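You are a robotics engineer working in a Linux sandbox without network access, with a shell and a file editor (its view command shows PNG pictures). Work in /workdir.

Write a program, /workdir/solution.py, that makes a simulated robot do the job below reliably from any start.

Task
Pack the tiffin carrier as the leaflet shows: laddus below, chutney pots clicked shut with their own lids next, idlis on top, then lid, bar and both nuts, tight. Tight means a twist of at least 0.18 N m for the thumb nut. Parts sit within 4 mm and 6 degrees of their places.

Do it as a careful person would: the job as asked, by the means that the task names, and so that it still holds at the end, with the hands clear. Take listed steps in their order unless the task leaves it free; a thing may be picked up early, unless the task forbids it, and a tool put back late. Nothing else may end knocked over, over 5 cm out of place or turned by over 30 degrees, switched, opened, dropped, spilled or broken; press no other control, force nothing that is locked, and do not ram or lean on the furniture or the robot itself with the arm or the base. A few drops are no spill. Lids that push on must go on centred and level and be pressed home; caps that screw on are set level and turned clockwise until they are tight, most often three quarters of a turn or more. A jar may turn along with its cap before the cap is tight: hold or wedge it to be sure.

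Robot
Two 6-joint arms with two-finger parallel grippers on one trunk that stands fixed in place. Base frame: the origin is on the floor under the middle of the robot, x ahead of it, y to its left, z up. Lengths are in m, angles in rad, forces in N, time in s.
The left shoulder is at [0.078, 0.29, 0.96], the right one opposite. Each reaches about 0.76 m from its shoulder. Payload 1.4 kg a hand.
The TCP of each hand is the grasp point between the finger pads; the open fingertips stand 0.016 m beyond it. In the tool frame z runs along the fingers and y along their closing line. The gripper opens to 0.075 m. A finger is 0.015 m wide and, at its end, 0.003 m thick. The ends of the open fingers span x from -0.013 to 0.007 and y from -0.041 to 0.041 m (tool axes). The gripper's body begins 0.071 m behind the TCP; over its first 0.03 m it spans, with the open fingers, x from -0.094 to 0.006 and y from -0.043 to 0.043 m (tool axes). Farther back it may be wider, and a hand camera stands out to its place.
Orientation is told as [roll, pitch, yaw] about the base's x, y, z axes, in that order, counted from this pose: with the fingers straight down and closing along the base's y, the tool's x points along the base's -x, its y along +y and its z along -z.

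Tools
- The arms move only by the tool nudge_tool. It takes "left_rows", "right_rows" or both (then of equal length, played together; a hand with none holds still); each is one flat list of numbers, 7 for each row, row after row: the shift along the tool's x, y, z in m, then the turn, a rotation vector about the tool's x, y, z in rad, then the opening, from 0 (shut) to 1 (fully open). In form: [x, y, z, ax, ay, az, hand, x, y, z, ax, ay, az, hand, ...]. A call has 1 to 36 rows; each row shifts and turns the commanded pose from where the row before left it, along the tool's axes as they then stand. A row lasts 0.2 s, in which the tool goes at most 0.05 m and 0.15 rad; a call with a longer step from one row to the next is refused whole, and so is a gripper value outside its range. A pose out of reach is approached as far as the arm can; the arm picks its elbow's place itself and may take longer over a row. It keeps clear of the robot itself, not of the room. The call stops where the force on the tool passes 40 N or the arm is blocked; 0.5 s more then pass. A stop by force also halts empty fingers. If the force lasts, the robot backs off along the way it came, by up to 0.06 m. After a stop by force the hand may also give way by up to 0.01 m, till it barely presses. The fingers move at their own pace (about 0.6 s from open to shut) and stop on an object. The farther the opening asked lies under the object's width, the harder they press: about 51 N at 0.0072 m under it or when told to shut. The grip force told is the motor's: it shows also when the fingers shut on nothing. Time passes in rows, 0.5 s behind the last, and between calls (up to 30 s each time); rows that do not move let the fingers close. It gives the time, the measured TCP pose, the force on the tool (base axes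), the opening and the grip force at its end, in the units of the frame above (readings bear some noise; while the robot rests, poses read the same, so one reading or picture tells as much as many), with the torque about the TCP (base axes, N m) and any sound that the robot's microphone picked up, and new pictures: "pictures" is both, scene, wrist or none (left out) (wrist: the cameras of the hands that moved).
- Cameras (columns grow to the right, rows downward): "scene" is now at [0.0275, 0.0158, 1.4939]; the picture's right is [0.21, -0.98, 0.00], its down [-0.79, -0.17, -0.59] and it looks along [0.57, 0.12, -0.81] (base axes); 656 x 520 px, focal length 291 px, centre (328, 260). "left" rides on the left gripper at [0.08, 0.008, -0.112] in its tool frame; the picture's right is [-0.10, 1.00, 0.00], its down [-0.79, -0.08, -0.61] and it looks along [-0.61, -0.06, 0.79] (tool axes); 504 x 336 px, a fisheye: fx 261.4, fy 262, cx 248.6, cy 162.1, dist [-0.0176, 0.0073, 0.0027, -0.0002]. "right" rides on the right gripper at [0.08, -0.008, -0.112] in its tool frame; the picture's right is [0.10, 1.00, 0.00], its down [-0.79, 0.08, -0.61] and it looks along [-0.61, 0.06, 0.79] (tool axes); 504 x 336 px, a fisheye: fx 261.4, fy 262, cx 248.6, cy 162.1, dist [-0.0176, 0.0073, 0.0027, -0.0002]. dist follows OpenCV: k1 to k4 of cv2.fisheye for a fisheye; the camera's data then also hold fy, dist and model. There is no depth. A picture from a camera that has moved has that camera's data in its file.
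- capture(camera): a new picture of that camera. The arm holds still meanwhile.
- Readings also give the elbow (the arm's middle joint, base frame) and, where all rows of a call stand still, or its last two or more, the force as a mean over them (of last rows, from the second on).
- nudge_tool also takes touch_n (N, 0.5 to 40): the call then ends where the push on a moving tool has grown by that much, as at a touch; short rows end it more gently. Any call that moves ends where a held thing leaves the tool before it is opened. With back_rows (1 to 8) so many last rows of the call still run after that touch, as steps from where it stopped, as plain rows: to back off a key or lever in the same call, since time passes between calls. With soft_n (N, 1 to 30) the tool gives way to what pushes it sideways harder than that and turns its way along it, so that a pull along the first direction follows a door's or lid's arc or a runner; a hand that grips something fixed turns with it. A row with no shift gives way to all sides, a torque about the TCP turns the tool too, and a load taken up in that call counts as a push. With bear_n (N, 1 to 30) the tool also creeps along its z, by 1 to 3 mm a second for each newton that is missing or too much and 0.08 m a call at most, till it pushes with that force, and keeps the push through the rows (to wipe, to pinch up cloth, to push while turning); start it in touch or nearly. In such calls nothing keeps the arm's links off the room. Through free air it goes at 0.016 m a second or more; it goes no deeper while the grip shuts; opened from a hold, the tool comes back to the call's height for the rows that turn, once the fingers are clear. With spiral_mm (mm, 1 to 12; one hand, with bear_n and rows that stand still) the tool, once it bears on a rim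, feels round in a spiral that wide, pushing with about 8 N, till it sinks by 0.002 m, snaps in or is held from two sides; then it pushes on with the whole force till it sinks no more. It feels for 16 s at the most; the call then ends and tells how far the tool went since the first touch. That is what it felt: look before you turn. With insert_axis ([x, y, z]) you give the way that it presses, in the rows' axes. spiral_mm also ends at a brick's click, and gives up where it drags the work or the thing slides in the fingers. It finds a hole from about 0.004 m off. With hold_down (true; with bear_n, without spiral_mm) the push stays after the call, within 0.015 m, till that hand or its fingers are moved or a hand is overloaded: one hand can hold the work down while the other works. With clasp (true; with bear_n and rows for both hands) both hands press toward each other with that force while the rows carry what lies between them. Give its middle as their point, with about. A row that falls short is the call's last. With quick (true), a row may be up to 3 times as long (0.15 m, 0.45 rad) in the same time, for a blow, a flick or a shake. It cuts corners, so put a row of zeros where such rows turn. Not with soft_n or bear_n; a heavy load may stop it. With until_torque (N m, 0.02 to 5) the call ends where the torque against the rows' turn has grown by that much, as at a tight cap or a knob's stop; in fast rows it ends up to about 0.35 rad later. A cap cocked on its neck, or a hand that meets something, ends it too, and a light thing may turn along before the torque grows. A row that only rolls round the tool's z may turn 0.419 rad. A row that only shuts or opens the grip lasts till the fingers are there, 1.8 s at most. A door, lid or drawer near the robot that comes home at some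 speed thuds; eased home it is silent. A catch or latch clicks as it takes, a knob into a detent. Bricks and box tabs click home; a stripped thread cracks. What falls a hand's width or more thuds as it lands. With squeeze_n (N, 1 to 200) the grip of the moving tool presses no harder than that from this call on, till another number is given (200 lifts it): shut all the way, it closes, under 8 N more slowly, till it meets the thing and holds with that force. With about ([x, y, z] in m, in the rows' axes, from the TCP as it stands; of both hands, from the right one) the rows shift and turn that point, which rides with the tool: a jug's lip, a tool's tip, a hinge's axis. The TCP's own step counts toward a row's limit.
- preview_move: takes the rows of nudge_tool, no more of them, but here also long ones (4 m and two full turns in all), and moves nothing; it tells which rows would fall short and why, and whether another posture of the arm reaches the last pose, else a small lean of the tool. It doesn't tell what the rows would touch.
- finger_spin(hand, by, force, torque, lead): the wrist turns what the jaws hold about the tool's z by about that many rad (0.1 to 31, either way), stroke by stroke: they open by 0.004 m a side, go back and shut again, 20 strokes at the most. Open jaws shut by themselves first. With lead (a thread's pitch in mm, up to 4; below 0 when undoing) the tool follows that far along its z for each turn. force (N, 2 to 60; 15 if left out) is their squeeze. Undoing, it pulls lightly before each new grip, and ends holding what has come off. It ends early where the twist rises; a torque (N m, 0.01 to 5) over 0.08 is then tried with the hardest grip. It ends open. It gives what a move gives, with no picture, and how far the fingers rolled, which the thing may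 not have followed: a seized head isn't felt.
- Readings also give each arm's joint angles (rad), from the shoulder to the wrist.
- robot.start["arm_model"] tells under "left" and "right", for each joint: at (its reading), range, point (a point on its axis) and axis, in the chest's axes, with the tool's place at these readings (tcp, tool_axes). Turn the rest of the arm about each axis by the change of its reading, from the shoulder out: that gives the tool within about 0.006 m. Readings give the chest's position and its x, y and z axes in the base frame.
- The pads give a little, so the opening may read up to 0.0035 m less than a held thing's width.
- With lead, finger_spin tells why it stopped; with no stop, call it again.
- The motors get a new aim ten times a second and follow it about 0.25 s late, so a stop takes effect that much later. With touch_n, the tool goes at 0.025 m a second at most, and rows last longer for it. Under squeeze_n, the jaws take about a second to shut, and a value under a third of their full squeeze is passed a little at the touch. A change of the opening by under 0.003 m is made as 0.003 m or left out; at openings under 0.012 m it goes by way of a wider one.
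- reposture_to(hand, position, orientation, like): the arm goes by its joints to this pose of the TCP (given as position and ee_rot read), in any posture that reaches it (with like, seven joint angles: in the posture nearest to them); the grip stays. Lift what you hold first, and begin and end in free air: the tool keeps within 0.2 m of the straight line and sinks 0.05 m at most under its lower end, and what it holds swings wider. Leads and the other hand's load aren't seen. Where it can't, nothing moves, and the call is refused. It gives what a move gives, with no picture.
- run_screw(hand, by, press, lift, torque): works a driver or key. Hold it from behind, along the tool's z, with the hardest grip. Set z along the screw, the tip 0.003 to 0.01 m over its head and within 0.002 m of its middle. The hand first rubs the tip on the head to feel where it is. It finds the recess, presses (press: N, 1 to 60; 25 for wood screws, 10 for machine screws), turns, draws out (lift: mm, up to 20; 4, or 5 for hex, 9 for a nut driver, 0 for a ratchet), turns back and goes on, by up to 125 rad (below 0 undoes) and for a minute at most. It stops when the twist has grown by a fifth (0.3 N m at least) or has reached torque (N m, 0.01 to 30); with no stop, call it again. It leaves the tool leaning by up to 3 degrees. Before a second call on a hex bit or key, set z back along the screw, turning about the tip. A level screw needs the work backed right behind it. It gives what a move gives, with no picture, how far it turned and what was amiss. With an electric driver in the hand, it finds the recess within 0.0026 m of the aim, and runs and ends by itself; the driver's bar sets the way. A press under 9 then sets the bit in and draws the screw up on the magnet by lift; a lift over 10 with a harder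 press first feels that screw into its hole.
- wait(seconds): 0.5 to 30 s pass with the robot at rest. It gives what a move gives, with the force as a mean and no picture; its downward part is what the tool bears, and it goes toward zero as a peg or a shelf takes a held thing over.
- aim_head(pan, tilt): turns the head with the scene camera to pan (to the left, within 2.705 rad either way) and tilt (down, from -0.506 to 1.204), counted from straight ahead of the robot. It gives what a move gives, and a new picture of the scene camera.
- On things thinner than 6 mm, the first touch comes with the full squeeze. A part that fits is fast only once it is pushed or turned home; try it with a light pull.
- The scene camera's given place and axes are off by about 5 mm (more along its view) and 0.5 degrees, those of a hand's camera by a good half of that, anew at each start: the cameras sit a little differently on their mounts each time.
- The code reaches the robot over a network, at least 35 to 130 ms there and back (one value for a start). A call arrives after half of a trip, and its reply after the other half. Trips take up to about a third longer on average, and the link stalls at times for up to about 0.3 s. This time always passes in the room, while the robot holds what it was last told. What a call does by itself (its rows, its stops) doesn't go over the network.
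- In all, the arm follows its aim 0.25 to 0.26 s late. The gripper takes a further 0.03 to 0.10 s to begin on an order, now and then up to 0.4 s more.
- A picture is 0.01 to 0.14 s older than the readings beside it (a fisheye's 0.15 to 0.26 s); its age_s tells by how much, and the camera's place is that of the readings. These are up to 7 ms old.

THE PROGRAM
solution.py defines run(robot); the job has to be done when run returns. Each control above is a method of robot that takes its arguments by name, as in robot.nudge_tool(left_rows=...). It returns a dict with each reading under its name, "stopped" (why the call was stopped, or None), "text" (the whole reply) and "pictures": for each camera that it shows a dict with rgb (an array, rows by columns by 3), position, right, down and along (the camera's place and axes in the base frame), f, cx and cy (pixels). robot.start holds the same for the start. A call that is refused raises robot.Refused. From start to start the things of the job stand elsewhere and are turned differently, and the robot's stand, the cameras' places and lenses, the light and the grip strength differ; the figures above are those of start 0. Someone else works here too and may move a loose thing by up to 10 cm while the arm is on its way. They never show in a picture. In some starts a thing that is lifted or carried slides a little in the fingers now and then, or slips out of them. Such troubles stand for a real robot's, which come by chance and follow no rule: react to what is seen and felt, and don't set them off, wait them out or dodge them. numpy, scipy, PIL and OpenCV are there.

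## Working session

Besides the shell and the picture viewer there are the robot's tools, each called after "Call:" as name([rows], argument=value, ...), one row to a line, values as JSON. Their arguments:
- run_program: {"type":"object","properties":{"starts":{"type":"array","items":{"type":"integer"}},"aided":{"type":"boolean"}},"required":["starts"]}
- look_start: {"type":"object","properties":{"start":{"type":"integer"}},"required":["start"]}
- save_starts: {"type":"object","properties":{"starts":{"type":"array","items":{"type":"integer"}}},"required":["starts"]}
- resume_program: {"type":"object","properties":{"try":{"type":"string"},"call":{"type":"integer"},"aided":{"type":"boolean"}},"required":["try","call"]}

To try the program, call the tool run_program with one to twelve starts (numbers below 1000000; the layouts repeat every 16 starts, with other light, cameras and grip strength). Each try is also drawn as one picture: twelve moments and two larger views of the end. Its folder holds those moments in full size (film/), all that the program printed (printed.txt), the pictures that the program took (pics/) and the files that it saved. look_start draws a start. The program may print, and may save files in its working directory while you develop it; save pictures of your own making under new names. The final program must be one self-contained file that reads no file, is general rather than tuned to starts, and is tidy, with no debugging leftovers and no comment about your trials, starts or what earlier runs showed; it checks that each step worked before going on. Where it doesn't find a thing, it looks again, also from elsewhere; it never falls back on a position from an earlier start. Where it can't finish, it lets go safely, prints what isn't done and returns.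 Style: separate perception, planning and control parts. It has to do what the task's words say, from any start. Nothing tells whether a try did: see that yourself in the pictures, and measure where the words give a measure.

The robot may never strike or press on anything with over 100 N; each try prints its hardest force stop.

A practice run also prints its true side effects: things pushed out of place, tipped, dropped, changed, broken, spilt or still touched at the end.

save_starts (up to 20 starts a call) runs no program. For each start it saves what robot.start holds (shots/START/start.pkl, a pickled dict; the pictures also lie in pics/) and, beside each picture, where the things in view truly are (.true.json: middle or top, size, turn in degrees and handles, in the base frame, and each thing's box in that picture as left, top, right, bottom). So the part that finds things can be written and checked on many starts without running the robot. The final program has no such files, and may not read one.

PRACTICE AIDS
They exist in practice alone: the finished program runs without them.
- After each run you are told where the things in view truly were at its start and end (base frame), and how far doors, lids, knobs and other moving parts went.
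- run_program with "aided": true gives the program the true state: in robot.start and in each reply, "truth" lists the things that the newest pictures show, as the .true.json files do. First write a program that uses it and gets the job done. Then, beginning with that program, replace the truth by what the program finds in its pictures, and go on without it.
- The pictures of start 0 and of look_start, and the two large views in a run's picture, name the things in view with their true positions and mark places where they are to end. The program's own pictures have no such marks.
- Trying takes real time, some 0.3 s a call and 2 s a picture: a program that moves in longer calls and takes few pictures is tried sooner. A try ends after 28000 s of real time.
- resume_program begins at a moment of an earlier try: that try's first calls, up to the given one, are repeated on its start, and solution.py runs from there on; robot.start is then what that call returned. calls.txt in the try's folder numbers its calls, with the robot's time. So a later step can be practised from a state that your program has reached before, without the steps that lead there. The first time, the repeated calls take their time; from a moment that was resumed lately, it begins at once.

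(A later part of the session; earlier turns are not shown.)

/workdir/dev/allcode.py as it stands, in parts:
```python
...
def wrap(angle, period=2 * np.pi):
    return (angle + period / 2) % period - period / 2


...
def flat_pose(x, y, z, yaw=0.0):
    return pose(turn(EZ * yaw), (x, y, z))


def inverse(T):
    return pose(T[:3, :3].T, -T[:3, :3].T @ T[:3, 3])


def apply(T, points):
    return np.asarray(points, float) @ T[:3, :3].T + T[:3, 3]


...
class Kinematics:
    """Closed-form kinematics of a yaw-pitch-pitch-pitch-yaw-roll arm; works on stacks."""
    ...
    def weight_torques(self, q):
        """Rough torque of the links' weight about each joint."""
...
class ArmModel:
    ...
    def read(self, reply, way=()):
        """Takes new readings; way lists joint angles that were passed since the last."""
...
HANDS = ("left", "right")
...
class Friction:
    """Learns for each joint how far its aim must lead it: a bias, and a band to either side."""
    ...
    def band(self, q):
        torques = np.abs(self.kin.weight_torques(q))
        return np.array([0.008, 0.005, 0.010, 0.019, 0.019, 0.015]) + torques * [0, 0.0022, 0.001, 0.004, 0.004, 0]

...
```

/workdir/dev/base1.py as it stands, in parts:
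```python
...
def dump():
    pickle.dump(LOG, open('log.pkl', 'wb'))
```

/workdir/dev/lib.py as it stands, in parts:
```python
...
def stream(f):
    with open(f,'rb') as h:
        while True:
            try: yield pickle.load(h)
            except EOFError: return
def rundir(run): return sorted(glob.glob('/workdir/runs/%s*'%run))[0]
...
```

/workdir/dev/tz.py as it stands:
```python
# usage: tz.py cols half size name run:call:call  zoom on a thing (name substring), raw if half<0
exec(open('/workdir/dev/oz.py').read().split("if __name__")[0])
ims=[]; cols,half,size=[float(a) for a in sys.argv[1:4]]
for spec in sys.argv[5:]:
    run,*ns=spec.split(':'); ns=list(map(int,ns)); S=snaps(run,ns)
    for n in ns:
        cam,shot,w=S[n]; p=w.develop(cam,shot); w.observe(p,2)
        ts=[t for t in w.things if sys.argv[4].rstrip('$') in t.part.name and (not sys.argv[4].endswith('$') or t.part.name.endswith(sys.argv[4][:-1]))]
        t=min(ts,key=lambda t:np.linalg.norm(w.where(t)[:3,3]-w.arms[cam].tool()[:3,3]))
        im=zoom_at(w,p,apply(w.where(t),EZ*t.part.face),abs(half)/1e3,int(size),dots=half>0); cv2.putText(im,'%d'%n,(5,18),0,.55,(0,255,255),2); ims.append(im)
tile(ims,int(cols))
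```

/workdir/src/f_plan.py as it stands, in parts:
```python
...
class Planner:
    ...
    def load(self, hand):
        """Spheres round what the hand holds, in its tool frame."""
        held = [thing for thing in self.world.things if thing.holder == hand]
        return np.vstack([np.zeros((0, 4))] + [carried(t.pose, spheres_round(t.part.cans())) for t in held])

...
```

View /workdir/dev/v.png

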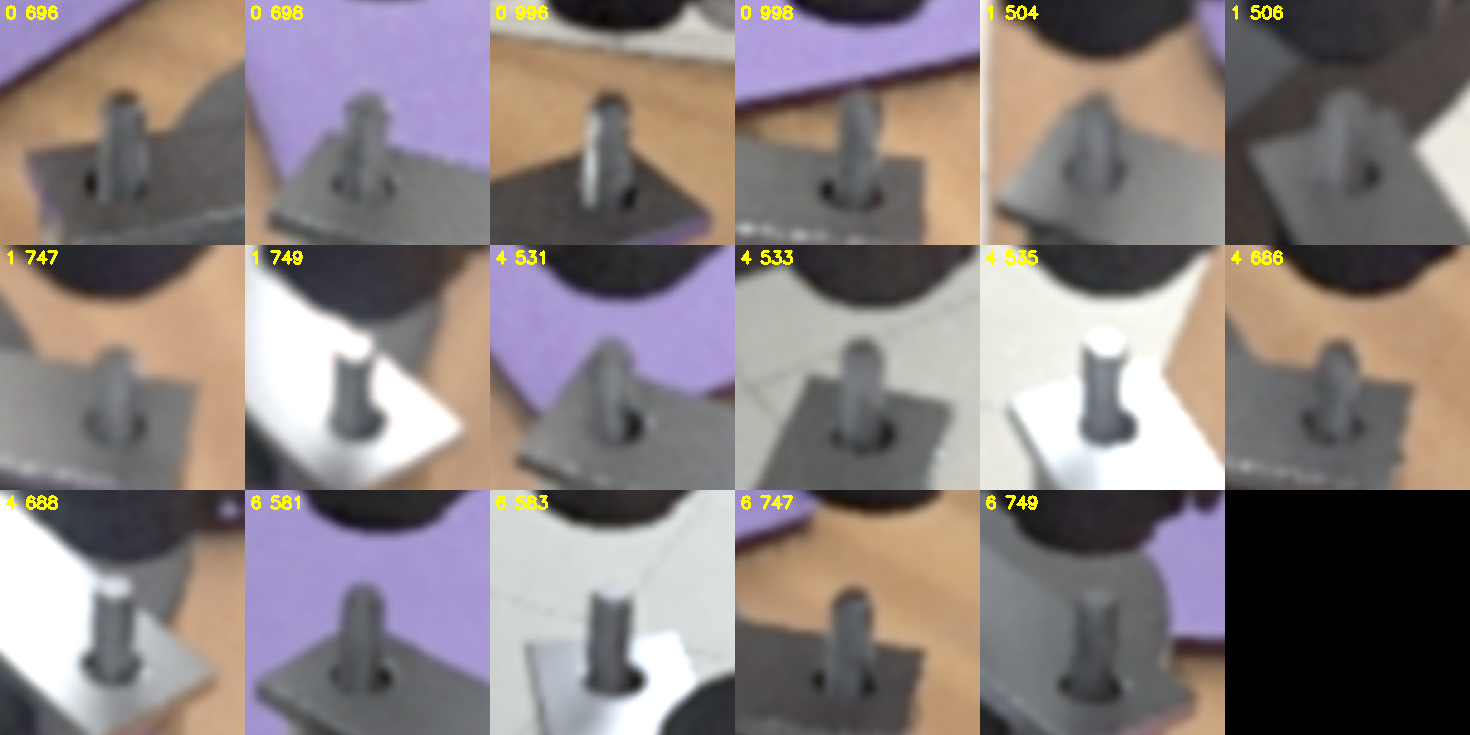

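```bash
cd /workdir && for s in 0 6 7; do grep -B7 -A1 "does not go all the way" runs/023_start$s/log.txt | grep -v pulse | cut -c1-190; echo; done
```

```text
[129]   move r 4 [438. 102. 784.] err [-0.7  1.3 -3.6] 0.3deg dq [  3.  13. -12.   4.   1.   1.] bend 0.82 F [-2.0, -2.6, -0.6] w 33.6
[131]   LEAVE laddu [-1.9  4.4  8.3  7.   0.7 -8.3]
[131] the laddu does not go all the way down
[132]   move r 10 [444. 107. 846.] err [2.3 2.5 6.8] 0.8deg dq [ -0.  -4. -16.   5.  -1.   0.] bend 0.69 F [2.4, 2.5, 0.0] w 33.6
--
[172]   move r 4 [413. 130. 785.] err [ 0.2 -0.5  1.3] 0.2deg dq [-1.  2. -9. 10.  0.  2.] bend 0.53 F [-0.6, -0.4, -0.6] w 32.5
[175]   LEAVE laddu [-0.1  1.8  4.5  5.8 -0.2 -3.3]
[175] the laddu does not go all the way down
[176]   move r 11 [414. 133. 839.] err [0.3 1.7 0.6] 0.2deg dq [  2.   6. -12.   3.  -0.  -0.] bend 0.42 F [-3.9, -3.8, -1.7] w 32.5
--
[346] look r cam 0.4mm 0.02deg tra:100 idl:96 idl:90 idl:97 redC:100 greC:100 red:50(0.4,0.2) gre:100(0.7,1.8) bar:77 idl:90 pot:76(1.3,1.9) div:98
[350]   move r 9 [426.  89. 831.] err [1.  1.  3.9] 0.9deg dq [  0. -12.   9.  -9.   4.   5.] bend 0.72 F [-3.7, -8.0, -1.1] w 41.3
[350]   LEAVE red pot [-0.3  1.7  2.2 14.7  2.6 -4. ]
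[350] the red pot does not go all the way down
[351]   move r 10 [426.  88. 879.] err [ 0.1 -1.4 -0.8] 0.2deg dq [ -2.  -9.  20. -13.   0.   0.] bend 0.59 F [-3.5, -8.6, -3.3] w 41.3
--
[357]   move r 10 [422.  89. 837.] err [-0.5  0.1 -0.5] 0.3deg dq [-0. -3.  7. -5. -4.  3.] bend 0.66 F [-3.4, -4.6, -1.1] w 41.3
[358] look r cam 0.3mm 0.10deg tra:100 idl:89 idl:93 idl:93 redC:100 greC:100 red:76(0.3,0.5) gre:100 bar:82 idl:93 pot:73 div:74
[359]   move r 4 [423.  88. 835.] err [ 0.4 -0.9  6.7] 0.7deg dq [  1. -15.   6.   4.  10.   1.] bend 0.67 F [1.7, 4.6, 2.4] w 41.3
[359]   LEAVE red pot [ 1.2 -0.   4.9  8.5 -7.  -2.2]
[359] the red pot does not go all the way down
[360]   move r 10 [423.  88. 882.] err [-0.1  0.5 -1.7] 0.0deg dq [ 1.  0.  6. -7.  0.  0.] bend 0.51 F [-3.1, -4.8, -1.7] w 41.3

[263] look r cam 0.5mm 0.03deg gre:50(0.2,0.2) div:82 pot:69
[267]   move r 6 [405. -49. 825.] err [ 1.   2.4 13.6] 1.5deg dq [ -4. -27.  -5.  17. -22.   4.] bend 1.30 F [-4.8, -2.1, 2.7] w 41.8
[267]   LEAVE green pot [  2.2   1.7  11.9  20.2 -15.3  -5.3]
[267] the green pot does not go all the way down
[268]   move r 11 [405. -49. 882.] err [ 0.  -0.   1.5] 0.3deg dq [ -1.   4. -11.  14.  -2.  -1.] bend 1.18 F [6.7, 1.6, 0.8] w 41.8

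[266]   move r 4 [390.  12. 836.] err [1.2 0.8 9.7] 0.9deg dq [ -0. -18.  -8.  11.   1.  11.] bend 1.05 F [-4.2, -3.5, 1.5] w 41.4
[266]   LEAVE red pot [  1.8  -0.7   7.2  -4.2 -11.2 -10.2]
[266] the red pot does not go all the way down
[267]   move r 10 [391.  13. 882.] err [ 0.6  0.7 -0.2] 0.1deg dq [-0.  2. -3. -1. -1.  1.] bend 0.92 F [3.4, 3.3, 0.0] w 41.4
```

```bash
cd /workdir && awk -F'[][]' '$2>=118 && $2<=140' runs/023_start0/log.txt | cut -c1-190; echo; awk -F'[][]' '$2>=257 && $2<=278' runs/023_start6/log.txt | cut -c1-190; echo;  awk -F'[][]' '$2>=258 && $2<=276' runs/023_start7/log.txt | cut -c1-190
```

```text
[118]   move r 7 [446. -39. 814.] err [1.8 1.5 1.4] 0.1deg dq [  1.   6. -17.  10.   2.   1.] bend 1.05 F [5.3, 2.0, -0.7] w 33.6
[119] look r cam 1.0mm 0.14deg tra:100 tra:100 lad:100 lad:90(1.8,0.9) idl:93 gre:100 div:77 div:74
[120]   move r 25 [438.  95. 838.] err [-1.5 -3.1 -0.2] 0.5deg dq [-2. -8. 14.  2. -0. -0.] bend 0.74 F [2.5, 1.3, -0.7] w 33.6
[121] look r cam 1.4mm 0.20deg tra:100 tra:100 fra:74(2.7,0.5) lad:95(0.2,0.1) idl:100 gre:98 bar:91 div:61 div:95(3.2,0.4) lid:89
[122]      pulse [ 9.4  2.4 -4.1 -8.4 -5.8  0. ] got [ 8.2  5.6 -6.6 -8.3 -5.7 -0.5]
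[122]   settle True 1 pulses [-2.1  6.6  0.3 10.  -4.3 10.5] -> [-0.4  0.4  0.7 -0.7 -2.7 -0.1]
[123]   move r 10 [436.  99. 791.] err [-1.4 -1.7 -3.3] 0.5deg dq [ 0.  3.  7. -1.  2.  3.] bend 0.82 F [-0.4, -1.0, -0.9] w 33.6
[124] look r cam 0.8mm 0.11deg tra:100 tra:96 fra:81(0.8,0.5) lad:67(0.2,0.1) idl:93 gre:95 bar:88 div:60 div:94(0.8,0.4) lid:86
[125]      pulse [ 0.   0.  -6.  -6.1  4.2  0. ] got [-0.5 -1.   0.8 -5.1  2.   1.1]
[126]      pulse [ 0.   0.  -4.8 -3.3  0.  -8.3] got [-1.1 -0.  -7.2 -5.3 -2.  -7.1]
[127]      pulse [0.  0.  3.  1.4 1.  0. ] got [-0.   2.1  1.8  6.6  1.7 -0.1]
[128]      pulse [ 0.   0.  -3.7  0.   0.   4.8] got [-0.3 -1.1 -4.6 -1.1 -1.5  2.8]
[128]   settle True 4 pulses [ 3.1  2.1  2.3 11.3 -7.6 -3.6] -> [-0.1 -0.7 -0.8  1.9  1.9 -6.2]
[129]   move r 4 [438. 102. 784.] err [-0.7  1.3 -3.6] 0.3deg dq [  3.  13. -12.   4.   1.   1.] bend 0.82 F [-2.0, -2.6, -0.6] w 33.6
[130]      pulse [ 0.  -8.2  0.   6.9  3.  -2.4] got [-0.8 -1.8 -3.7 13.4  3.7 -4.1]
[131]      pulse [ 0.  -4.1 -2.4  0.   0.  10.3] got [ -1.   -1.3 -21.1   2.8   1.1  10. ]
[131]   settle False 2 pulses [ 0.4 -0.7  3.8  4.6 -3.1 -0.4] -> [-3.5 -3.2 -4.4 -3.   6.3  8.3]
[131]   LEAVE laddu [-1.9  4.4  8.3  7.   0.7 -8.3]
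[131] the laddu does not go all the way down
[132]   move r 10 [444. 107. 846.] err [2.3 2.5 6.8] 0.8deg dq [ -0.  -4. -16.   5.  -1.   0.] bend 0.69 F [2.4, 2.5, 0.0] w 33.6
[133]   move r 4 [437. 100. 836.] err [-1.3 -0.  -3. ] 0.4deg dq [ 2.  6. -2.  3.  0.  1.] bend 0.74 F [6.8, 7.3, 0.5] w 33.6
[134] look r cam 0.2mm 0.12deg tra:100 tra:100 fra:65 lad:100(0.2,0.0) idl:100 gre:88 bar:97 div:62 div:88 lid:86
[134]   settle True 0 pulses [ 1.   0.4  3.2  6.8 -3.1 -1. ] -> [ 1.   0.4  3.2  6.8 -3.1 -1. ]
[135]   move r 9 [438. 101. 792.] err [-1.   0.  -2.2] 0.4deg dq [ 2.  6. -3.  3.  2.  6.] bend 0.82 F [-3.1, -2.6, -1.7] w 33.6
[136] look r cam 0.8mm 0.07deg tra:100 tra:96 fra:88 lad:57(0.2,0.0) idl:93 gre:95 bar:92 div:71 div:94 lid:53
[137]      pulse [  0.    3.8  -2.9 -13.7   3.   -5.9] got [  2.1  14.7 -17.6  -6.7   1.7  -6.4]
[138]      pulse [ 0.  -3.8  0.   5.3  6.2 -0.6] got [ 0.7 -7.3 -0.8  4.8  6.9 -0.2]
[139]      pulse [0.  3.8 1.5 0.  1.9 0. ] got [-1.6 11.8 -8.4  3.4 -0.1 -0.5]
[140]      pulse [ 0.  -4.1  0.   5.5  0.   2.7] got [-0.4 -1.  -5.4 18.  -1.7  4.4]

[257]   move r 7 [ 570. -224.  803.] err [-2.6  0.3 -3.2] 0.7deg dq [1. 5. 2. 4. 1. 0.] bend 0.79 F [0.8, -0.1, -0.3] w 41.8
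[258] look r cam 0.7mm 0.05deg tra:100 fra:88(0.8,0.0) idl:100 idl:83 redC:100 gre:87(0.4,0.5) bar:81
[259]   move r 28 [406. -55. 881.] err [-0.5 -1.6 -0.1] 0.4deg dq [-1. -8. 12. -8.  5.  2.] bend 1.24 F [-3.0, -0.6, -2.6] w 41.8
[260] look r cam 1.0mm 0.11deg tra:100 gre:77(0.2,0.6) div:90 pot:88(2.4,0.4)
[261]      pulse [ 5.8  1.1  0.   0.  -7.2  7.2] got [ 5.4  6.8  0.5  0.6 -5.6  3.3]
[261]   settle True 1 pulses [-2.4  2.8  0.4  0.1 12.3  7.1] -> [0.5 0.7 3.  0.5 1.3 3.9]
[262]   move r 9 [405. -52. 831.] err [-0.5 -0.8 -1.4] 0.1deg dq [-1.  1.  5. -4.  1.  1.] bend 1.32 F [-1.7, -1.2, -1.4] w 41.8
[263] look r cam 0.5mm 0.03deg gre:50(0.2,0.2) div:82 pot:69
[264]      pulse [  0.   15.    1.5 -15.   -9.7 -15. ] got [ -0.   15.1   1.4 -12.4 -11.6 -14.7]
[265]      pulse [-1.7 14.8  0.  -3.9  0.   0. ] got [-2.   0.5  0.7 -1.6 -2.   0.1]
[266]      pulse [ 0.  14.4  0.  -3.3  0.   0. ] got [ 0.8  0.1 -0.2 -0.3  0.   0.7]
[266]   settle False 3 pulses [ -0.7   1.1 -11.5  34.5  38.1  15.7] -> [-1.1 -0.9 -5.9 21.  38.2  5. ]
[267]   move r 6 [405. -49. 825.] err [ 1.   2.4 13.6] 1.5deg dq [ -4. -27.  -5.  17. -22.   4.] bend 1.30 F [-4.8, -2.1, 2.7] w 41.8
[267]   LEAVE green pot [  2.2   1.7  11.9  20.2 -15.3  -5.3]
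[267] the green pot does not go all the way down
[268]   move r 11 [405. -49. 882.] err [ 0.  -0.   1.5] 0.3deg dq [ -1.   4. -11.  14.  -2.  -1.] bend 1.18 F [6.7, 1.6, 0.8] w 41.8
[269]   move r 5 [404. -52. 867.] err [-0.3 -1.  -1.8] 0.5deg dq [ 0.  6. -3.  6.  6. -4.] bend 1.21 F [1.8, 0.2, -1.5] w 41.8
[270] look r cam 0.5mm 0.05deg tra:100 gre!0(0.1,0.0) div:85 pot:79 lid:51
[271]      pulse [ -5.2 -15.3   0.    8.7 -11.7  -6.8] got [ -5.4 -21.4   1.8   7.8 -10.2  -4. ]
[272]      pulse [  0.  -14.9   0.   -1.4  -2.1  -2.2] got [ -0.  -15.5   1.1  -3.8  -1.   -5.9]
[272]   settle True 2 pulses [  1.9   1.1  14.2  34.3 -43.9 -23.2] -> [ -0.8  -0.1  -0.9  11.2 -14.4 -27.1]
[273]   move r 10 [404. -52. 831.] err [-0.7 -0.1 -1.3] 0.2deg dq [  1.  -4.  13. -15.   1.   4.] bend 1.37 F [-2.1, 0.2, 0.0] w 41.8
[274] look r cam 0.5mm 0.08deg tra:100 gre:67(1.1,1.5) div:78 pot:65
[275]      pulse [-2.5  0.   0.  -2.9  0.  -5.2] got [-2.8 -0.9  0.7 -1.3  0.6 -7.1]
[275]   settle True 1 pulses [  1.3  -0.3   0.2  12.2 -16.7  -3.2] -> [  0.2   0.3   0.1  10.5 -10.8  -6.2]
[276]   move r 4 [404. -52. 825.] err [-1.   1.3  2. ] 0.9deg dq [ -2.  -3.   3.  -0. -16.   1.] bend 1.41 F [0.4, 0.4, -0.8] w 41.8
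[276]   LEAVE green pot [-0.2  2.   0.1 15.9 -2.6 -0.6]

[258]      pulse [ -2.    6.4   0.  -12.8   0.    0. ] got [-4.6 11.8  1.4 -5.1  0.2 -0.9]
[259]      pulse [ 0.  -3.  -5.8 -4.1 -6.7  0. ] got [ 1.9 -2.2 -2.7  0.5 -6.6  1.7]
[260]      pulse [-2.1  0.  -4.8 -3.2  0.   0. ] got [  0.1   0.7 -22.7   1.4   0.2   0.5]
[261]      pulse [-2.   5.5  5.   8.   0.   2. ] got [-1.2  0.5  7.7  1.6 -0.8  2.2]
[262]      pulse [-1.3  4.1  0.   3.5  0.   0. ] got [-0.   0.3 -0.   1.1  0.1 -0.3]
[263]      pulse [-1.2  3.9  0.   2.5  0.   0. ] got [-2.1  5.  -9.3  7.6 -0.3  0.7]
[264]      pulse [ 0.   4.1  0.   3.7 -2.3 -3.1] got [ 1.7  0.5 -0.4  1.   0.1 -2. ]
[265]      pulse [0.  3.9 0.  2.9 0.  0. ] got [ 1.1  0.7 -1.1  0.3  0.4  0.9]
[265]   settle False 8 pulses [ 2.4  1.5 -2.7 16.5 29.5 -5. ] -> [-0.6 -1.5 -1.8 11.3 25.3  1.3]
[266]   move r 4 [390.  12. 836.] err [1.2 0.8 9.7] 0.9deg dq [ -0. -18.  -8.  11.   1.  11.] bend 1.05 F [-4.2, -3.5, 1.5] w 41.4
[266]   LEAVE red pot [  1.8  -0.7   7.2  -4.2 -11.2 -10.2]
[266] the red pot does not go all the way down
[267]   move r 10 [391.  13. 882.] err [ 0.6  0.7 -0.2] 0.1deg dq [-0.  2. -3. -1. -1.  1.] bend 0.92 F [3.4, 3.3, 0.0] w 41.4
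[268]   move r 3 [389.  11. 882.] err [-0.6  0.2 -1.8] 0.3deg dq [ 2.  4.  1. -2.  2.  6.] bend 0.91 F [0.1, -1.0, -0.8] w 41.4
[269] look r cam 0.2mm 0.07deg tra:100 fra:68(1.5,0.7) red:86(3.9,3.1) div:81 pot:85(1.6,0.8)
[270]      pulse [11.3 -4.5  0.   7.7 15.  15.3] got [11.9 -3.1 -2.3  7.2 15.6 12.1]
[271]      pulse [ 0.   0.   0.   2.3  9.3 12.2] got [ 2.9  0.4 -1.1  0.9 14.   8.9]
[271]   settle True 2 pulses [ -2.   -1.5   2.7 -46.6  -0.  -11.2] -> [ -0.1  -0.5   0.9 -20.5  16.3  -6.8]
[272]   move r 9 [388.  12. 837.] err [1.3 0.1 1. ] 0.2deg dq [-1.  2. -7.  4.  3. -0.] bend 0.98 F [-0.3, -0.4, 0.7] w 41.4
[273] look r cam 0.2mm 0.04deg tra:100 fra:92(1.1,0.5) red:85(0.4,0.3) gre:100(1.1,0.7) pot:83 lid:58
[274]      pulse [ 0.   3.8  2.4  0.  -7.1  0. ] got [ 2.7  4.9  2.4  1.3 -7.5  1. ]
[275]      pulse [ 0.   0.   0.  -1.8  5.3  0. ] got [-0.4  0.3 -4.9 -0.6  7.4 -1.3]
[276]      pulse [ 0.   0.   3.4  0.  -2.4  2.6] got [-0.   0.2 -0.5  1.4 -0.4  4.3]
```

```bash
cd /workdir && awk -F'[][]' '$2>=252 && $2<=258' runs/023_start7/log.txt | cut -c1-190; python3 dev/tz.py 4 45 360 'green pot$' 023_start6:258:260:263:270; cp dev/v.png /tmp/a.png; python3 dev/tz.py 4 45 360 'red pot$' 023_start7:$(awk -F'[][]' '$2>=250 && $2<=258 && /look/{printf "%s:",$2}' runs/023_start7/log.txt | cut -d: -f1-3 | sed 's/:$//'):269;  python3 -c "
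import cv2,numpy as np
a=cv2.imread('/tmp/a.png');b=cv2.imread('/workdir/dev/v.png');cv2.imwrite('/workdir/dev/v.png',np.vstack([a,b[:360]]))"
```

```text
[252] look r cam 0.3mm 0.05deg tra:89 idl:97 idl:93 idl:75 redC:100 greC:100 red:100(0.4,0.4) bar:97 nut:90 nut:95 pot:51
[253]   move r 28 [382.   8. 883.] err [-3.3 -1.4 -2.7] 1.0deg dq [ 1.  4.  3.  9. -6. -0.] bend 0.97 F [-2.6, -2.9, -0.9] w 41.4
[254] look r cam 0.3mm 0.09deg tra:100 fra:63 red:92(0.1,0.5) pot:86
[255]      pulse [-2.  -2.6 -5.5 -5.4  7.6  0. ] got [-1.3 -2.  -0.2 -5.3  8.5 -0.4]
[255]   settle True 1 pulses [  3.8   0.9   2.6   1.5 -14.   -4.3] -> [ 1.2  1.2  1.9  2.9 -3.4 -3.9]
[256]   move r 9 [386.  10. 837.] err [0.4 0.7 0.4] 0.2deg dq [ -0.   6. -12.   8.  -2.   1.] bend 1.08 F [-0.1, 0.0, -0.6] w 41.4
[257] look r cam 0.2mm 0.06deg tra:100 fra:92 red:50(2.7,1.4) gre:83 pot:73 lid:52
[258]      pulse [ -2.    6.4   0.  -12.8   0.    0. ] got [-4.6 11.8  1.4 -5.1  0.2 -0.9]
```

View /workdir/dev/v.png

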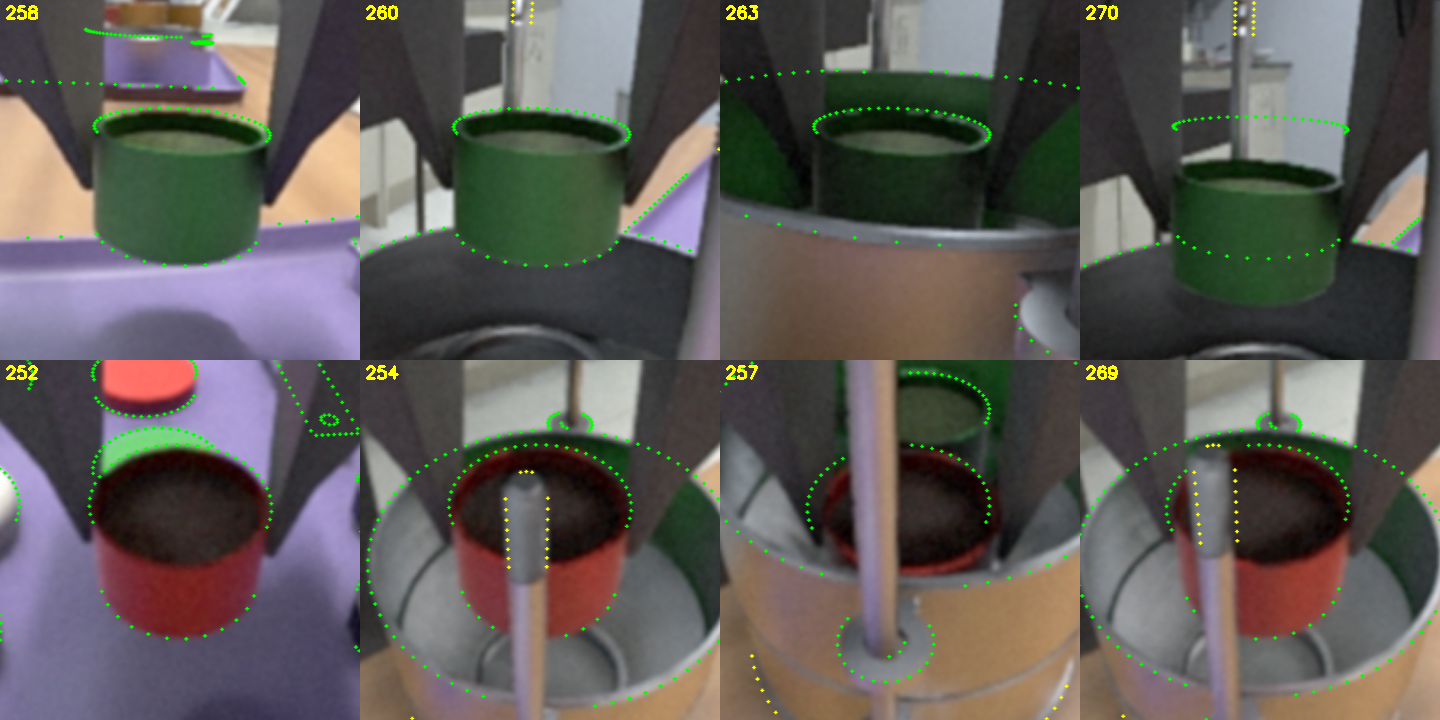

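```bash
cd /workdir && cat > /tmp/p1.py <<'EOF'
exec(open('/workdir/dev/lib.py').read())
rows=[]
for d in sorted(glob.glob('/workdir/runs/02[23]_*')):
    st=pickle.load(open(d+'/start.pkl','rb')); kin={h:Kinematics(st,h) for h in HANDS}; prev={}
    for m in stream(d+'/moves.pkl'):
        if m[1]=='pulse':
            n,_,h,q0,step,q1,stick,state,held=m
            F=Friction(kin[h]); side=np.sign(step); ex=side*stick[np.arange(6),side.astype(int)]
            p=prev.get(h); 
            rows.append(dict(d=d[-10:],n=n,h=h,q=q0,step=step,got=q1-q0,ex=ex*side,state=state,band=F.band(q0),bend=q0[2]+kin[h].zero[2]+np.pi/2,held=held,prev=p if p is not None and p[0]==n-1 else None,tq=kin[h].weight_torques(q0)))
            prev[h]=(n,step,q1-q0)
pickle.dump(rows,open('/tmp/pulses.pkl','wb'))
R=[r for r in rows if r['h']=='right']; print(len(R))
S=np.array([r['step'] for r in R])*1e3; G=np.array([r['got'] for r in R])*1e3; E=np.array([r['ex'] for r in R])*1e3
for j in range(6):
    for s in (1,-1):
        m=(np.sign(S[:,j])==s)&(abs(S[:,j])<7); e=(G[m,j]-S[m,j])*s
        print('j',j+1,s,m.sum(),'pct',np.percentile(e,[2,10,30,50,70,90,98]).round(1),'stuck %.2f'%np.mean(G[m,j]*s<.4*abs(S[m,j])),'extra',np.percentile(E[m,j],[10,50,90]).round(1))
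    m=S[:,j]==0; print('   idle',m.sum(),np.percentile(G[m,j],[2,10,50,90,98]).round(1))
m=(S[:,2]<0)&(S[:,2]>-7)
B=np.array([r['bend'] for r in R])
for a,b in ((.3,.6),(.6,.8),(.8,1.),(1,1.3),(1.3,2)):
    k=m&(B>a)&(B<=b); print('bend',a,b,k.sum(),np.percentile(-(G[k,2]-S[k,2]),[2,10,30,50,70,90,98]).round(1),'extra',np.percentile(E[k,2],[10,50,90]).round(1))
for a,b in ((-12,-4),(-4,-1),(-1,1),(1,3),(3,6),(6,15)):
    k=m&(E[:,2]>a)&(E[:,2]<=b)
    if k.any(): print('extra',a,b,k.sum(),np.percentile(-(G[k,2]-S[k,2]),[2,10,30,50,70,90,98]).round(1))
EOF
python3 /tmp/p1.py
```

```text
2143
j 1 1 115 pct [-3.8 -2.2 -1.1 -0.3  0.5  1.6  2.7] stuck 0.18 extra [-0.1  0.   0.9]
j 1 -1 174 pct [-4.1 -2.3 -1.1 -0.3  0.5  1.9  3.8] stuck 0.17 extra [-0.2  0.   1. ]
   idle 1819 [-2.  -1.3  0.   1.4  2.2]
j 2 1 787 pct [-5.8 -3.8 -1.6 -0.2  1.7  5.5 10. ] stuck 0.32 extra [-0.8  0.   2.8]
j 2 -1 575 pct [-4.7 -3.2 -1.6 -0.4  1.7  6.  14. ] stuck 0.28 extra [-1.5  0.   2. ]
   idle 614 [-1.6 -0.9 -0.1  0.7  2. ]
j 3 1 327 pct [-13.1  -5.3  -3.2  -1.9  -0.2   6.   13.1] stuck 0.54 extra [-0.4  0.   3.2]
j 3 -1 396 pct [-9.5 -4.8 -2.7 -1.2  2.   7.6 18. ] stuck 0.44 extra [-0.1  0.   2.9]
   idle 1363 [-5.6 -1.4 -0.1  1.   3. ]
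j 4 1 399 pct [-6.1 -4.6 -2.9 -1.3  0.8  6.1 10.2] stuck 0.45 extra [-0.2  0.   5. ]
j 4 -1 663 pct [-5.8 -4.4 -2.8 -1.6 -0.2  3.1  7.8] stuck 0.46 extra [-0.   0.   3.4]
   idle 904 [-2.5 -1.4 -0.1  1.2  2.1]
j 5 1 718 pct [-4.7 -2.9 -1.2 -0.1  0.8  2.5  4.3] stuck 0.21 extra [-0.5  0.   1.9]
j 5 -1 600 pct [-4.3 -2.7 -1.4 -0.5  0.6  2.3  3.9] stuck 0.24 extra [-0.1  0.   2.4]
   idle 595 [-1.6 -1.  -0.   0.9  1.5]
j 6 1 415 pct [-4.8 -2.9 -1.6 -0.4  0.7  2.5  4.5] stuck 0.22 extra [-0.1  0.   2.4]
j 6 -1 508 pct [-4.2 -2.8 -1.3 -0.2  0.9  2.5  5. ] stuck 0.23 extra [-0.3  0.   1.8]
   idle 542 [-1.5 -1.   0.   1.   1.5]
bend 0.3 0.6 43 [-15.9 -10.7  -5.2  -1.9  -0.3   7.3  24.8] extra [-0.3  0.   3.4]
bend 0.6 0.8 74 [-9.  -4.7 -2.8 -1.   3.4 12.8 20.6] extra [-0.   0.   3.3]
bend 0.8 1.0 101 [-7.3 -4.6 -2.5 -1.9  0.7  5.3 14.1] extra [-0.   0.   2.8]
bend 1 1.3 130 [-6.4 -3.9 -2.5 -1.   2.4  6.7 15.2] extra [-0.   0.   2.8]
bend 1.3 2 47 [-7.  -5.2 -2.6  0.3  3.5  6.1 11.9] extra [-0.1  0.   0.1]
extra -4 -1 23 [-4.2 -3.5 -2.1  0.6  3.5  6.8 12.8]
extra -1 1 277 [-9.7 -5.  -2.7 -1.3  2.4  7.6 18.7]
extra 1 3 57 [-6.  -3.9 -2.5 -0.8  1.7  7.5  8.4]
extra 3 6 33 [-10.1  -4.8  -3.1  -2.2   0.6   6.7  14.2]
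extra 6 15 6 [-6.4 -5.8 -4.7 -3.2 -1.7 -1.1 -1. ]
```

```bash
cd /workdir && cat dev/food2.py; python3 dev/food2.py 023_start0 023_start1 023_start4 023_start6 023_start7 023_start9 2>&1 | cut -c1-220 | tail -60
```

```text
exec(open('/workdir/dev/lib.py').read())
import re
# true offset of food from its place (hand axes: forward, left; and radial) before and after release
rows = {'laddu': [], 'idli': []}
for run in sys.argv[1:]:
    ev = {int(m.group(1)): (m.group(2), float(m.group(3).split()[2])) for m in re.finditer(r'\[(\d+)\]\s+LEAVE (laddu|idli) \[(.*?)\]', open(rundir(run) + '/log.txt').read())}
    cur = None
    for n, name, kw, r in stream(rundir(run) + '/calls.pkl'):
        T = r.get('truth') or []
        if n in ev: cur = [n, *ev[n], r['right_ee_rot'], np.array(r['right_position']), None]
        if cur and n in (cur[0], cur[0] + 4):
            c = [np.array(x['centre']) for x in T if x['name'] == cur[1]]; tins = [x for x in T if x['name'] == 'divided tin' and np.hypot(*(np.array(x['centre']) - cur[4])[:2]) < .06]
            if not c or not tins: continue
            c = min(c, key=lambda p: np.linalg.norm(p - cur[4])); t = min(tins, key=lambda x: abs(x['centre'][2] - c[2])); F = flat_pose(*t['centre'][:2], 0, np.radians(t['yaw']))
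            if np.linalg.norm(c - cur[4]) > .03: continue
            p = apply(inverse(F), c); d = F[:3, :3] @ np.r_[p[:2] - .023 * np.sign(p[:2]), 0] * 1e3; y = cur[3][2]
            v = [d @ heading(y), d @ heading(y + np.pi / 2), d @ (F[:3, :3] @ unit(np.r_[np.sign(p[:2]), 0])), (c[2] - t['foot_top_z'][0]) * 1e3]
            if n == cur[0]: cur[5] = v
            elif cur[5] is not None: rows[cur[1]].append([cur[2], cur[3][1], *cur[5], *v])
for k, v in rows.items():
    v = np.array(v); print(k, len(v), 'drop tilt | before: fwd left rad z | after'); print(' mean', v.mean(0).round(1)); print(' std ', v.std(0).round(1)); print(' moved std', (v[:, 6:9] - v[:, 2:5]).std(0).round(1), 'dist after', np.sort(np.hypot(v[:, 6], v[:, 7])).round(1))
laddu 24 drop tilt | before: fwd left rad z | after
 mean [ 1.9 -0.2  0.8  0.1 -0.1 23.9  0.8  0.5 -0.5 23.6]
 std  [1.7 0.2 1.4 0.7 1.4 1.9 1.6 1.7 1.6 2.1]
 moved std [1.6 1.4 1.5] dist after [0.3 0.5 0.5 0.6 0.6 0.9 0.9 1.1 1.1 1.2 1.3 1.4 1.4 1.4 1.5 1.5 1.6 1.7 2.3 2.8 4.2 4.6 5.  7. ]
idli 21 drop tilt | before: fwd left rad z | after
 mean [ 5.  -0.1 -0.6  0.1  0.5 22.3 -0.5  0.2  0.3 17. ]
 std  [1.1 0.2 1.3 1.7 1.3 1.7 1.2 1.8 1.3 0. ]
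 moved std [0.7 0.9 0.7] dist after [0.4 0.6 0.6 0.8 1.  1.1 1.2 1.4 1.5 1.5 1.5 1.7 1.9 2.  2.2 2.4 2.5 2.6 2.9 4.6 4.9]
```

```bash
cd /workdir && cat > dev/food3.py <<'EOF'
exec(open('/workdir/dev/lib.py').read())
import re
# true offsets of the food from its place in its tin, at the last picture that lists it; believed offset at APPROVE
for run in sys.argv[1:]:
    log = open(rundir(run) + '/log.txt').read(); cks = {int(b): int(a) for a, b in re.findall(r'\[(\d+)\] CHECKPOINT (\d+)', log)}
    hist = {}
    for n, name, kw, r in stream(rundir(run) + '/calls.pkl'):
        T = r.get('truth') or []
        for x in T:
            if x['name'] in ('laddu', 'idli'):
                c = np.array(x['centre']); tins = [t for t in T if t['name'] == 'divided tin' and np.hypot(*(np.array(t['centre']) - c)[:2]) < .05 and 0 < c[2] - t['foot_top_z'][0] < (.0245 if x['name']=='laddu' else .0185)]
                if tins:
                    t = tins[0]; p = apply(inverse(flat_pose(*t['centre'][:2], 0, np.radians(wrap(t['yaw'] + 40, 180) - 40))), c)[:2]
                    hist.setdefault((x['name'], *np.sign(p).astype(int)), []).append((n, (np.abs(p) - .023) * 1e3))
    print(run, ' '.join('%s[%.0f,%.0f>%.0f,%.0f@%d]' % (k[0][0], *v[min(1,len(v)-1)][1], *v[-1][1], v[-1][0]) for k, v in hist.items()))
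EOF
python3 dev/food3.py 023_start0 023_start1 023_start4 023_start6 023_start7 023_start9 022_start2 022_start3 022_start5 022_start7 022_start8; grep -h "LEAVE idli\|APPROVE idli" runs/023_start[1469]/log.txt | cut -c1-90 | paste - - | head -16
```

```text
023_start0 l[1,0>-4,4@1084] l[1,0>8,-5@1084] l[1,-1>-4,-5@1084] l[-1,5>9,-5@1084] i[-1,0>-1,-0@1084] i[-1,0>-1,-0@1084] i[1,-2>0,-3@1084] i[2,-1>2,-1@1084]
023_start1 l[0,-0>0,-6@1158] l[-0,-1>5,-5@1158] l[-0,0>-4,2@1158] l[0,-0>7,-1@1158] i[1,-1>2,-2@1158] i[1,-1>1,-1@1158] i[2,0>1,1@1158] i[-0,1>1,1@1158]
023_start4 l[-1,-1>1,6@1017] l[2,0>2,-5@1017] l[-1,-0>2,-4@1017] l[-1,0>3,-4@1017] i[1,-1>1,-1@1017] i[-1,-0>-0,-0@1017] i[2,0>1,1@1017] i[4,-2>5,-1@1017]
023_start6 l[1,-1>3,-4@1250] l[1,1>-1,-4@1250] l[0,0>-3,8@1250] l[-2,-1>-2,-1@249] i[1,-3>1,-3@537] i[-1,-0>-1,-0@537] i[-1,1>-1,1@537] i[1,2>1,2@537]
023_start7 l[-0,-0>-3,5@1101] l[0,-1>-5,4@1101] l[-1,-1>6,-4@1101] l[-0,1>-4,1@1101] i[2,1>3,1@1101] i[1,-1>1,-0@1101] i[-0,1>0,1@1101] i[0,5>0,5@1101]
023_start9 l[-0,-0>-5,8@1111] l[-1,0>9,-4@1111] l[-1,-2>10,-5@1111] l[1,0>-5,-5@1111] i[2,-1>2,-1@1111] i[-0,-2>1,-2@1111] i[-0,0>-0,-0@1111] i[-0,-1>1,-2@1111]
022_start2 l[-0,-1>-0,4@907] l[3,2>-1,-5@907] l[-1,-0>4,0@907] l[1,-1>-5,10@907] i[1,-2>2,-1@907] i[-1,-0>-1,-2@907] i[2,3>2,3@907] i[1,1>0,1@907]
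022_start3 l[1,-3>-1,8@882] l[4,1>3,-0@882] l[-1,-2>0,-3@882] l[-1,-3>0,-2@222] i[2,-2>2,1@882] i[1,-1>-1,3@882] i[-0,1>4,1@508] i[0,1>-2,-0@882]
022_start5 l[2,-2>3,-3@949] l[3,0>1,0@949] l[-2,-1>-3,-1@949] l[-2,-2>2,3@949] i[1,1>2,1@949] i[4,2>3,2@949] i[-1,-1>-1,-1@949] i[0,-1>0,-0@949]
022_start7 l[-0,-0>4,4@1393] l[3,2>-5,5@1393] l[-0,-0>-5,2@1393] l[1,1>9,-4@1393] i[3,-2>3,-3@1393] i[-0,-1>-0,-0@1393] i[-1,4>0,5@1393] i[0,1>-0,1@1393]
022_start8 l[1,0>-5,7@3465] l[2,2>7,-2@3465] l[1,-0>2,-4@3465] l[-0,1>-2,-2@3465] i[4,-2>3,-0@3465] i[2,-1>-1,4@3465] i[-0,1>6,-2@3465] i[0,0>-1,-2@3465]
[367]   LEAVE idli [-0.1 -0.6  4.7  6.2 -2.5 -1.9]	[371]   APPROVE idli [-1.1 -0.9 -0.1  0.  -0.   0. ] 0.85
[395]   LEAVE idli [-0.1  0.1  5.7  1.3  1.4 -9.1]	[399]   APPROVE idli [ 0.8  0.1 -0.6  0.   0.   0. ] 0.79
[413]   LEAVE idli [0.1 0.5 5.6 4.9 1.  2.3]	[417]   APPROVE idli [-0.2 -0.6 -0.3 -0.  -0.  -0. ] 0.62
[431]   LEAVE idli [-0.2  0.9  5.4  2.8  0.7  4.4]	[435]   APPROVE idli [ 0.  -0.4 -0.4  0.   0.  -0. ] 0.92
[374]   LEAVE idli [ 0.2 -0.4  5.5 -0.1 -3.4  1.4]	[378]   APPROVE idli [-0.4  0.2  0.1 -0.  -0.  -0. ] 0.85
[394]   LEAVE idli [-0.2  0.5  5.9 -0.9 -1.8 -3. ]	[398]   APPROVE idli [ 0.3  0.3 -0.  -0.   0.   0. ] 0.89
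[412]   LEAVE idli [-0.  -0.4  3.9 -2.4  4.3 -2.5]	[416]   APPROVE idli [-0.3  0.3  0.1  0.   0.  -0. ] 0.67
[441]   LEAVE idli [-0.2  1.4  8.  -2.5 -1.   3. ]	[445]   APPROVE idli [-5.9  1.4 -0.1 -0.9 -1.1  2.7] 0.65
[442]   LEAVE idli [  1.   -0.9   3.5  -8.9 -10.8   2.9]	[446]   APPROVE idli [ 1.7 -0.2 -0.2 -0.   0.   0. ] 0.96
[465]   LEAVE idli [-0.2  1.   5.4  4.9 -1.7  0.3]	[469]   APPROVE idli [-0.4  1.  -0.1 -0.  -0.  -0. ] 0.96
[485]   LEAVE idli [ 0.1  0.1  5.7  3.   4.7 -3.8]	[489]   APPROVE idli [-1.4  1.6 -0.2  0.  -0.   0. ] 0.88
[503]   LEAVE idli [ 0.3 -0.1  4.4 -1.2 -2.  -2.9]	[507]   APPROVE idli [-0.1 -0.3 -0.5  0.   0.   0. ] 0.76
[349]   LEAVE idli [-0.3 -0.7  5.2  3.5 -0.8  2.3]	[353]   APPROVE idli [-1.4 -0.5 -0.3 -0.  -0.  -0. ] 0.89
[374]   LEAVE idli [ 2.4 -0.9  2.8 -1.7 -8.  -9.6]	[378]   APPROVE idli [ 2.6 -0.4 -0.7 -0.  -0.   0. ] 0.93
[394]   LEAVE idli [ 0.4 -0.3  5.   4.   3.7  1.6]	[398]   APPROVE idli [ 0.5  0.4  0.  -0.  -0.  -0. ] 0.72
[414]   LEAVE idli [ 0.3  0.4  5.6  2.8 -0.7 -0.7]	[418]   APPROVE idli [ 1.6  1.3 -0.1 -0.   0.  -0. ] 0.72
```

```bash
cd /workdir && awk -F'[][]' '($2>=286 && $2<=300) || ($2>=322 && $2<=336) || ($2>=466 && $2<=480)' runs/023_start0/log.txt | grep -v pulse | cut -c1-200; echo; awk -F'[][]' '$2>=70 && $2<=92' runs/023_start6/log.txt | grep -v pulse | cut -c1-200
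```

```text
[286]   move r 24 [578. -54. 798.] err [-2.6 -2.4 -7. ] 1.0deg dq [-2.  9.  5.  1.  3.  1.] bend 0.78 F [-2.9, -0.6, 0.2] w 54.6
[287] look r cam 1.4mm 0.10deg tra:93 fra:66(1.3,1.2) idl:90 idl:100 redC:100 gre:86 bar:84 pot:70(1.1,1.1)
[288]   move r 7 [579. -52. 770.] err [-1.5 -0.5 -1. ] 0.4deg dq [-0. -0.  3.  3. -1.  2.] bend 0.81 F [1.8, 0.4, -0.6] w 54.6
[291] look r cam 0.7mm 0.04deg tra:95 fra:57 idl:83 idl:59 redC:81 gre:70 bar:76
[293]    >> nudge_tool stopped in row 6 (right hand): the held thing left the tool; the commanded pose is now the measured one ['stopped in row 6 (right hand): the held thing left the tool; the comman
[293] the right hand was stopped: stopped in row 6 (right hand): the held thing left the tool; the commanded pose is now the measured one
[295] the green pot slipped out of the right hand
[296]   move r 3 [579. -50. 802.] err [-0.2  1.1 -1.4] 0.2deg dq [ 2.  7. -9.  5. -1.  0.] bend 0.75 F [-1.6, -0.4, -0.4] w 0.0
[296]   LOCATE green pot
[297]   move r 23 [532. -66. 864.] err [-0.4 -0.4 -1.6] 0.2deg dq [ 0.  3.  1.  0.  2. -0.] bend 0.83 F [7.8, 3.4, 1.9] w 0.0
[298] look r cam 0.5mm 0.12deg tra:100 idl:100 idl:100 idl:100 redC:98 greC:100 red:95 gre:100(3.1,0.0) bar:88 nut:100 nut:100 idl:100 div:65
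[299]   move r 22 [582. -53. 807.] err [1.9 1.  2.1] 0.4deg dq [  0.   2. -11.   3.  -1.  -3.] bend 0.77 F [1.0, 0.3, 0.4] w 55.3
[300] look r cam 0.7mm 0.21deg tra:96 fra:68(1.0,0.1) idl:90 redC:100 gre:91 bar:84 pot:57(0.9,0.1) div:58(1.0,0.1)
[326] look r cam 1.9mm 0.13deg tra:70 fra:51 idl:91 idl:100 idl:93 redC:95 greC:100 red:57 bar:76 nut:73 nut:75 idl:83 pot!34
[328]    >> nudge_tool stopped in row 9 (right hand): the held thing left the tool; the commanded pose is now the measured one ['stopped in row 9 (right hand): the held thing left the tool; the comman
[328] the right hand was stopped: stopped in row 9 (right hand): the held thing left the tool; the commanded pose is now the measured one
[330] the red pot slipped out of the right hand
[331]   move r 3 [ 560. -263.  816.] err [ 0.7 -0.2  2.5] 0.3deg dq [-0. -6.  0. -0.  1.  0.] bend 1.31 F [-0.5, -0.1, -0.8] w 0.0
[331]   LOCATE red pot
[332]   move r 31 [ 564. -263.  846.] err [ 1.3 -0.9  2.8] 0.5deg dq [-1. -4. -4.  0.  3.  1.] bend 0.64 F [4.0, -0.1, 0.8] w 0.0
[333] look r cam 1.5mm 0.06deg tra:100 greC:100 red:98(4.4,0.0) bar:89 nut:100 nut:100 idl:100
[334]   move r 31 [ 556. -266.  804.] err [-1.  -0.2 -0.7] 0.1deg dq [-1. -1.  4. -2. -1. -1.] bend 1.33 F [0.8, -0.6, -0.8] w 54.2
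[335] look r cam 1.0mm 0.16deg tra:85 fra:64 idl:93 idl:100 idl:90 redC:100 greC:100 red:82 bar:95 nut:88 nut:81 idl:73 pot:56
[336]   move r 8 [ 556. -266.  771.] err [-1.2 -0.5  0.1] 0.3deg dq [-1. -2.  1.  5. -1.  1.] bend 1.34 F [-2.8, 0.3, 0.1] w 54.2
[466]   move r 6 [434.  96. 871.] err [-1.8 -1.  -1.9] 0.8deg dq [  1.  13. -20.  22.  -1.   1.] bend 0.40 F [-0.2, -0.6, -1.2] w 0.3
[467] look r cam 0.9mm 0.10deg tra:100 tra:100 fra:88 idl:100 redC:87 greC:72 bar:92 pot:82 div:62
[467] CHECKPOINT 14
[467] TRUE frame [413. 110.] -35.0| tin(1,1,z9,y1) tin(0,0,z54,y1) laddu(25,26,z11,t11) laddu(-21,24,z12,t7) laddu(24,-25,z9,t15) laddu(-22,-24,z13,t4) pot(-27,-2,z60) pot(27,0,z60)
[467] STEP 15 the top tin
[468]   move r 23 [ 209. -299. 1000.] err [-1.2  1.  -0.1] 0.2deg dq [ 5. -7.  5. -1. -1.  4.] bend 1.72 F [1.4, 1.6, 0.4] w 0.3
[469]   move l 25 [575. 377. 818.] err [-2.1 -5.2 -2.7] 0.7deg dq [  6.  -6.  22. -10.  -8.   6.] bend 0.64 F [0.4, 0.0, -0.6] w 17.8
[470] look l cam 0.2mm 0.10deg tra:100 fra:85 idl:100 redC:100(0.9,0.4) pot:66 div:82(4.2,0.3)
[471]   move l 8 [574. 378. 807.] err [-4.5 -9.4 19.6] 1.0deg dq [ 12. -42.   2.  49. -10.   7.] bend 0.67 F [4.5, 0.6, 8.8] w 17.5
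[474] look l cam 1.3mm 0.10deg tra:100 fra:66 idl:93 bar!22 pot:54 div:85(1.8,0.2)
[475] the left hand did not get hold of the divided tin
[476]   move l 4 [572. 378. 821.] err [-1.7 -1.8  2.4] 0.2deg dq [  2. -12.  12.   0.  -2.   1.] bend 0.69 F [-8.2, -2.3, -0.4] w 0.0
[477]   move l 4 [576. 388. 815.] err [-3.   0.3 -6.4] 0.6deg dq [ -1.   1.  23. -14.   3.  -1.] bend 0.60 F [1.2, 0.2, 0.2] w 17.8
[478] look l cam 0.6mm 0.13deg tra:100 fra:68 idl:100 redC:73 pot:57 div:81(3.9,0.1)
[479]   move l 7 [577. 382. 779.] err [-3.  -1.3 -8.2] 0.7deg dq [  2.   6.  20. -16.   4.   4.] bend 0.68 F [8.5, 2.2, -1.3] w 17.8

[70] look s cam 1.9mm 0.12deg tra:100 tra:100 fra:92 idl:100 idl:100 idl:100 redC:87 greC:100 red:98 gre:89 bar:68 nut:75 nut:75 lad:100 lad:100 lad:100 idl:100 div:81 pot:74 div:84 lid:83
[71]   move r 19 [477. -75. 924.] err [-0.4 -0.  -0.3] 0.3deg dq [ 1.  2. -2.  3.  2. -2.] bend 0.69 F [2.2, 0.6, 1.1] w 24.1
[72] look r cam 0.3mm 0.20deg tra:98 tra:100 fra:100 idl:100 redC:98 greC:96 gre:100 bar:94 nut:92 div:89 pot:83 div:85
[73]   move r 8 [478. -74. 892.] err [0.3 0.4 0.7] 0.2deg dq [ 1. -3.  2. -3.  1.  2.] bend 0.84 F [-4.8, -2.2, -1.7] w 24.1
[75] look r cam 0.4mm 0.06deg tra:95 tra:100 fra:94 idl:100 idl:100 redC:100 greC:100 gre:100 bar:98 nut:94 div:79 pot:80 div:74
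[77]   move r 7 [474. -76. 913.] err [-3.2 -1.6 -6.6] 1.1deg dq [-0.  5. 17. -2. -1. -1.] bend 0.73 F [-4.7, -3.3, -8.7] w 5.4
[78] look r cam 0.7mm 0.21deg tra:100 tra:100 fra:94(20.8,7.0) idl:100 idl:100 redC:100 greC:97 gre:100 bar:95 nut:95 div:86 pot:81 div:81
[79]    >> nudge_tool stopped in row 19 (right hand): the held thing left the tool; the commanded pose is now the measured one ['stopped in row 19 (right hand): the held thing left the tool; the comma
[79] the right hand was stopped: stopped in row 19 (right hand): the held thing left the tool; the commanded pose is now the measured one
[80]   LOCATE frame
[82]   move r 34 [433. -61. 857.] err [ 0.1 -0.3 -0.4] 0.1deg dq [ 0. -0.  3. -4.  2. -0.] bend 1.58 F [-2.6, -1.3, -1.8] w 0.0
[83] look r cam 0.9mm 0.14deg tra:95(0.9,0.0) fra:90(19.3,9.0) div:83(0.8,0.0) pot:86(0.8,0.0) div:90(0.8,0.0)
[84] look s cam 0.6mm 0.04deg tra:100 tra:74 red!18 bar:76 nut:75 nut:52 div:80 pot:73 div:84 lid:80
[85]   move r 27 [ 453. -108.  924.] err [-0.7  0.7 -0.2] 0.2deg dq [ 2.  1. -1.  3. -1.  0.] bend 1.01 F [-2.5, -1.0, -1.5] w 24.1
[86] look r cam 0.2mm 0.12deg tra:97 tra:100 fra:86(0.9,0.2) idl:100 idl:100 redC:98 greC:97 gre:100 bar:99 nut:100 div:87 div:76
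[87]   move r 8 [ 454. -110.  891.] err [-0.4 -0.   0.3] 0.2deg dq [ 1. -1.  1.  1.  0. -3.] bend 1.12 F [-1.1, -0.6, -0.9] w 24.1
[89] look r cam 0.7mm 0.11deg tra:97 tra:100 fra:95 idl:100 idl:100 redC:100 greC:100 gre:100 bar:98 nut:98 div:82 div:80
[91]   move r 7 [ 452. -110.  916.] err [-2.7 -0.7 -4.1] 1.4deg dq [-0. 15. -8. 17. -4.  0.] bend 1.02 F [2.7, 1.6, -5.5] w 5.4
[92] look r cam 0.6mm 0.22deg tra:95 tra:100 fra:95(10.2,3.8) idl:100 idl:100 redC:98 greC:100 gre:100 bar:95 nut:100 div:68 div:77
```

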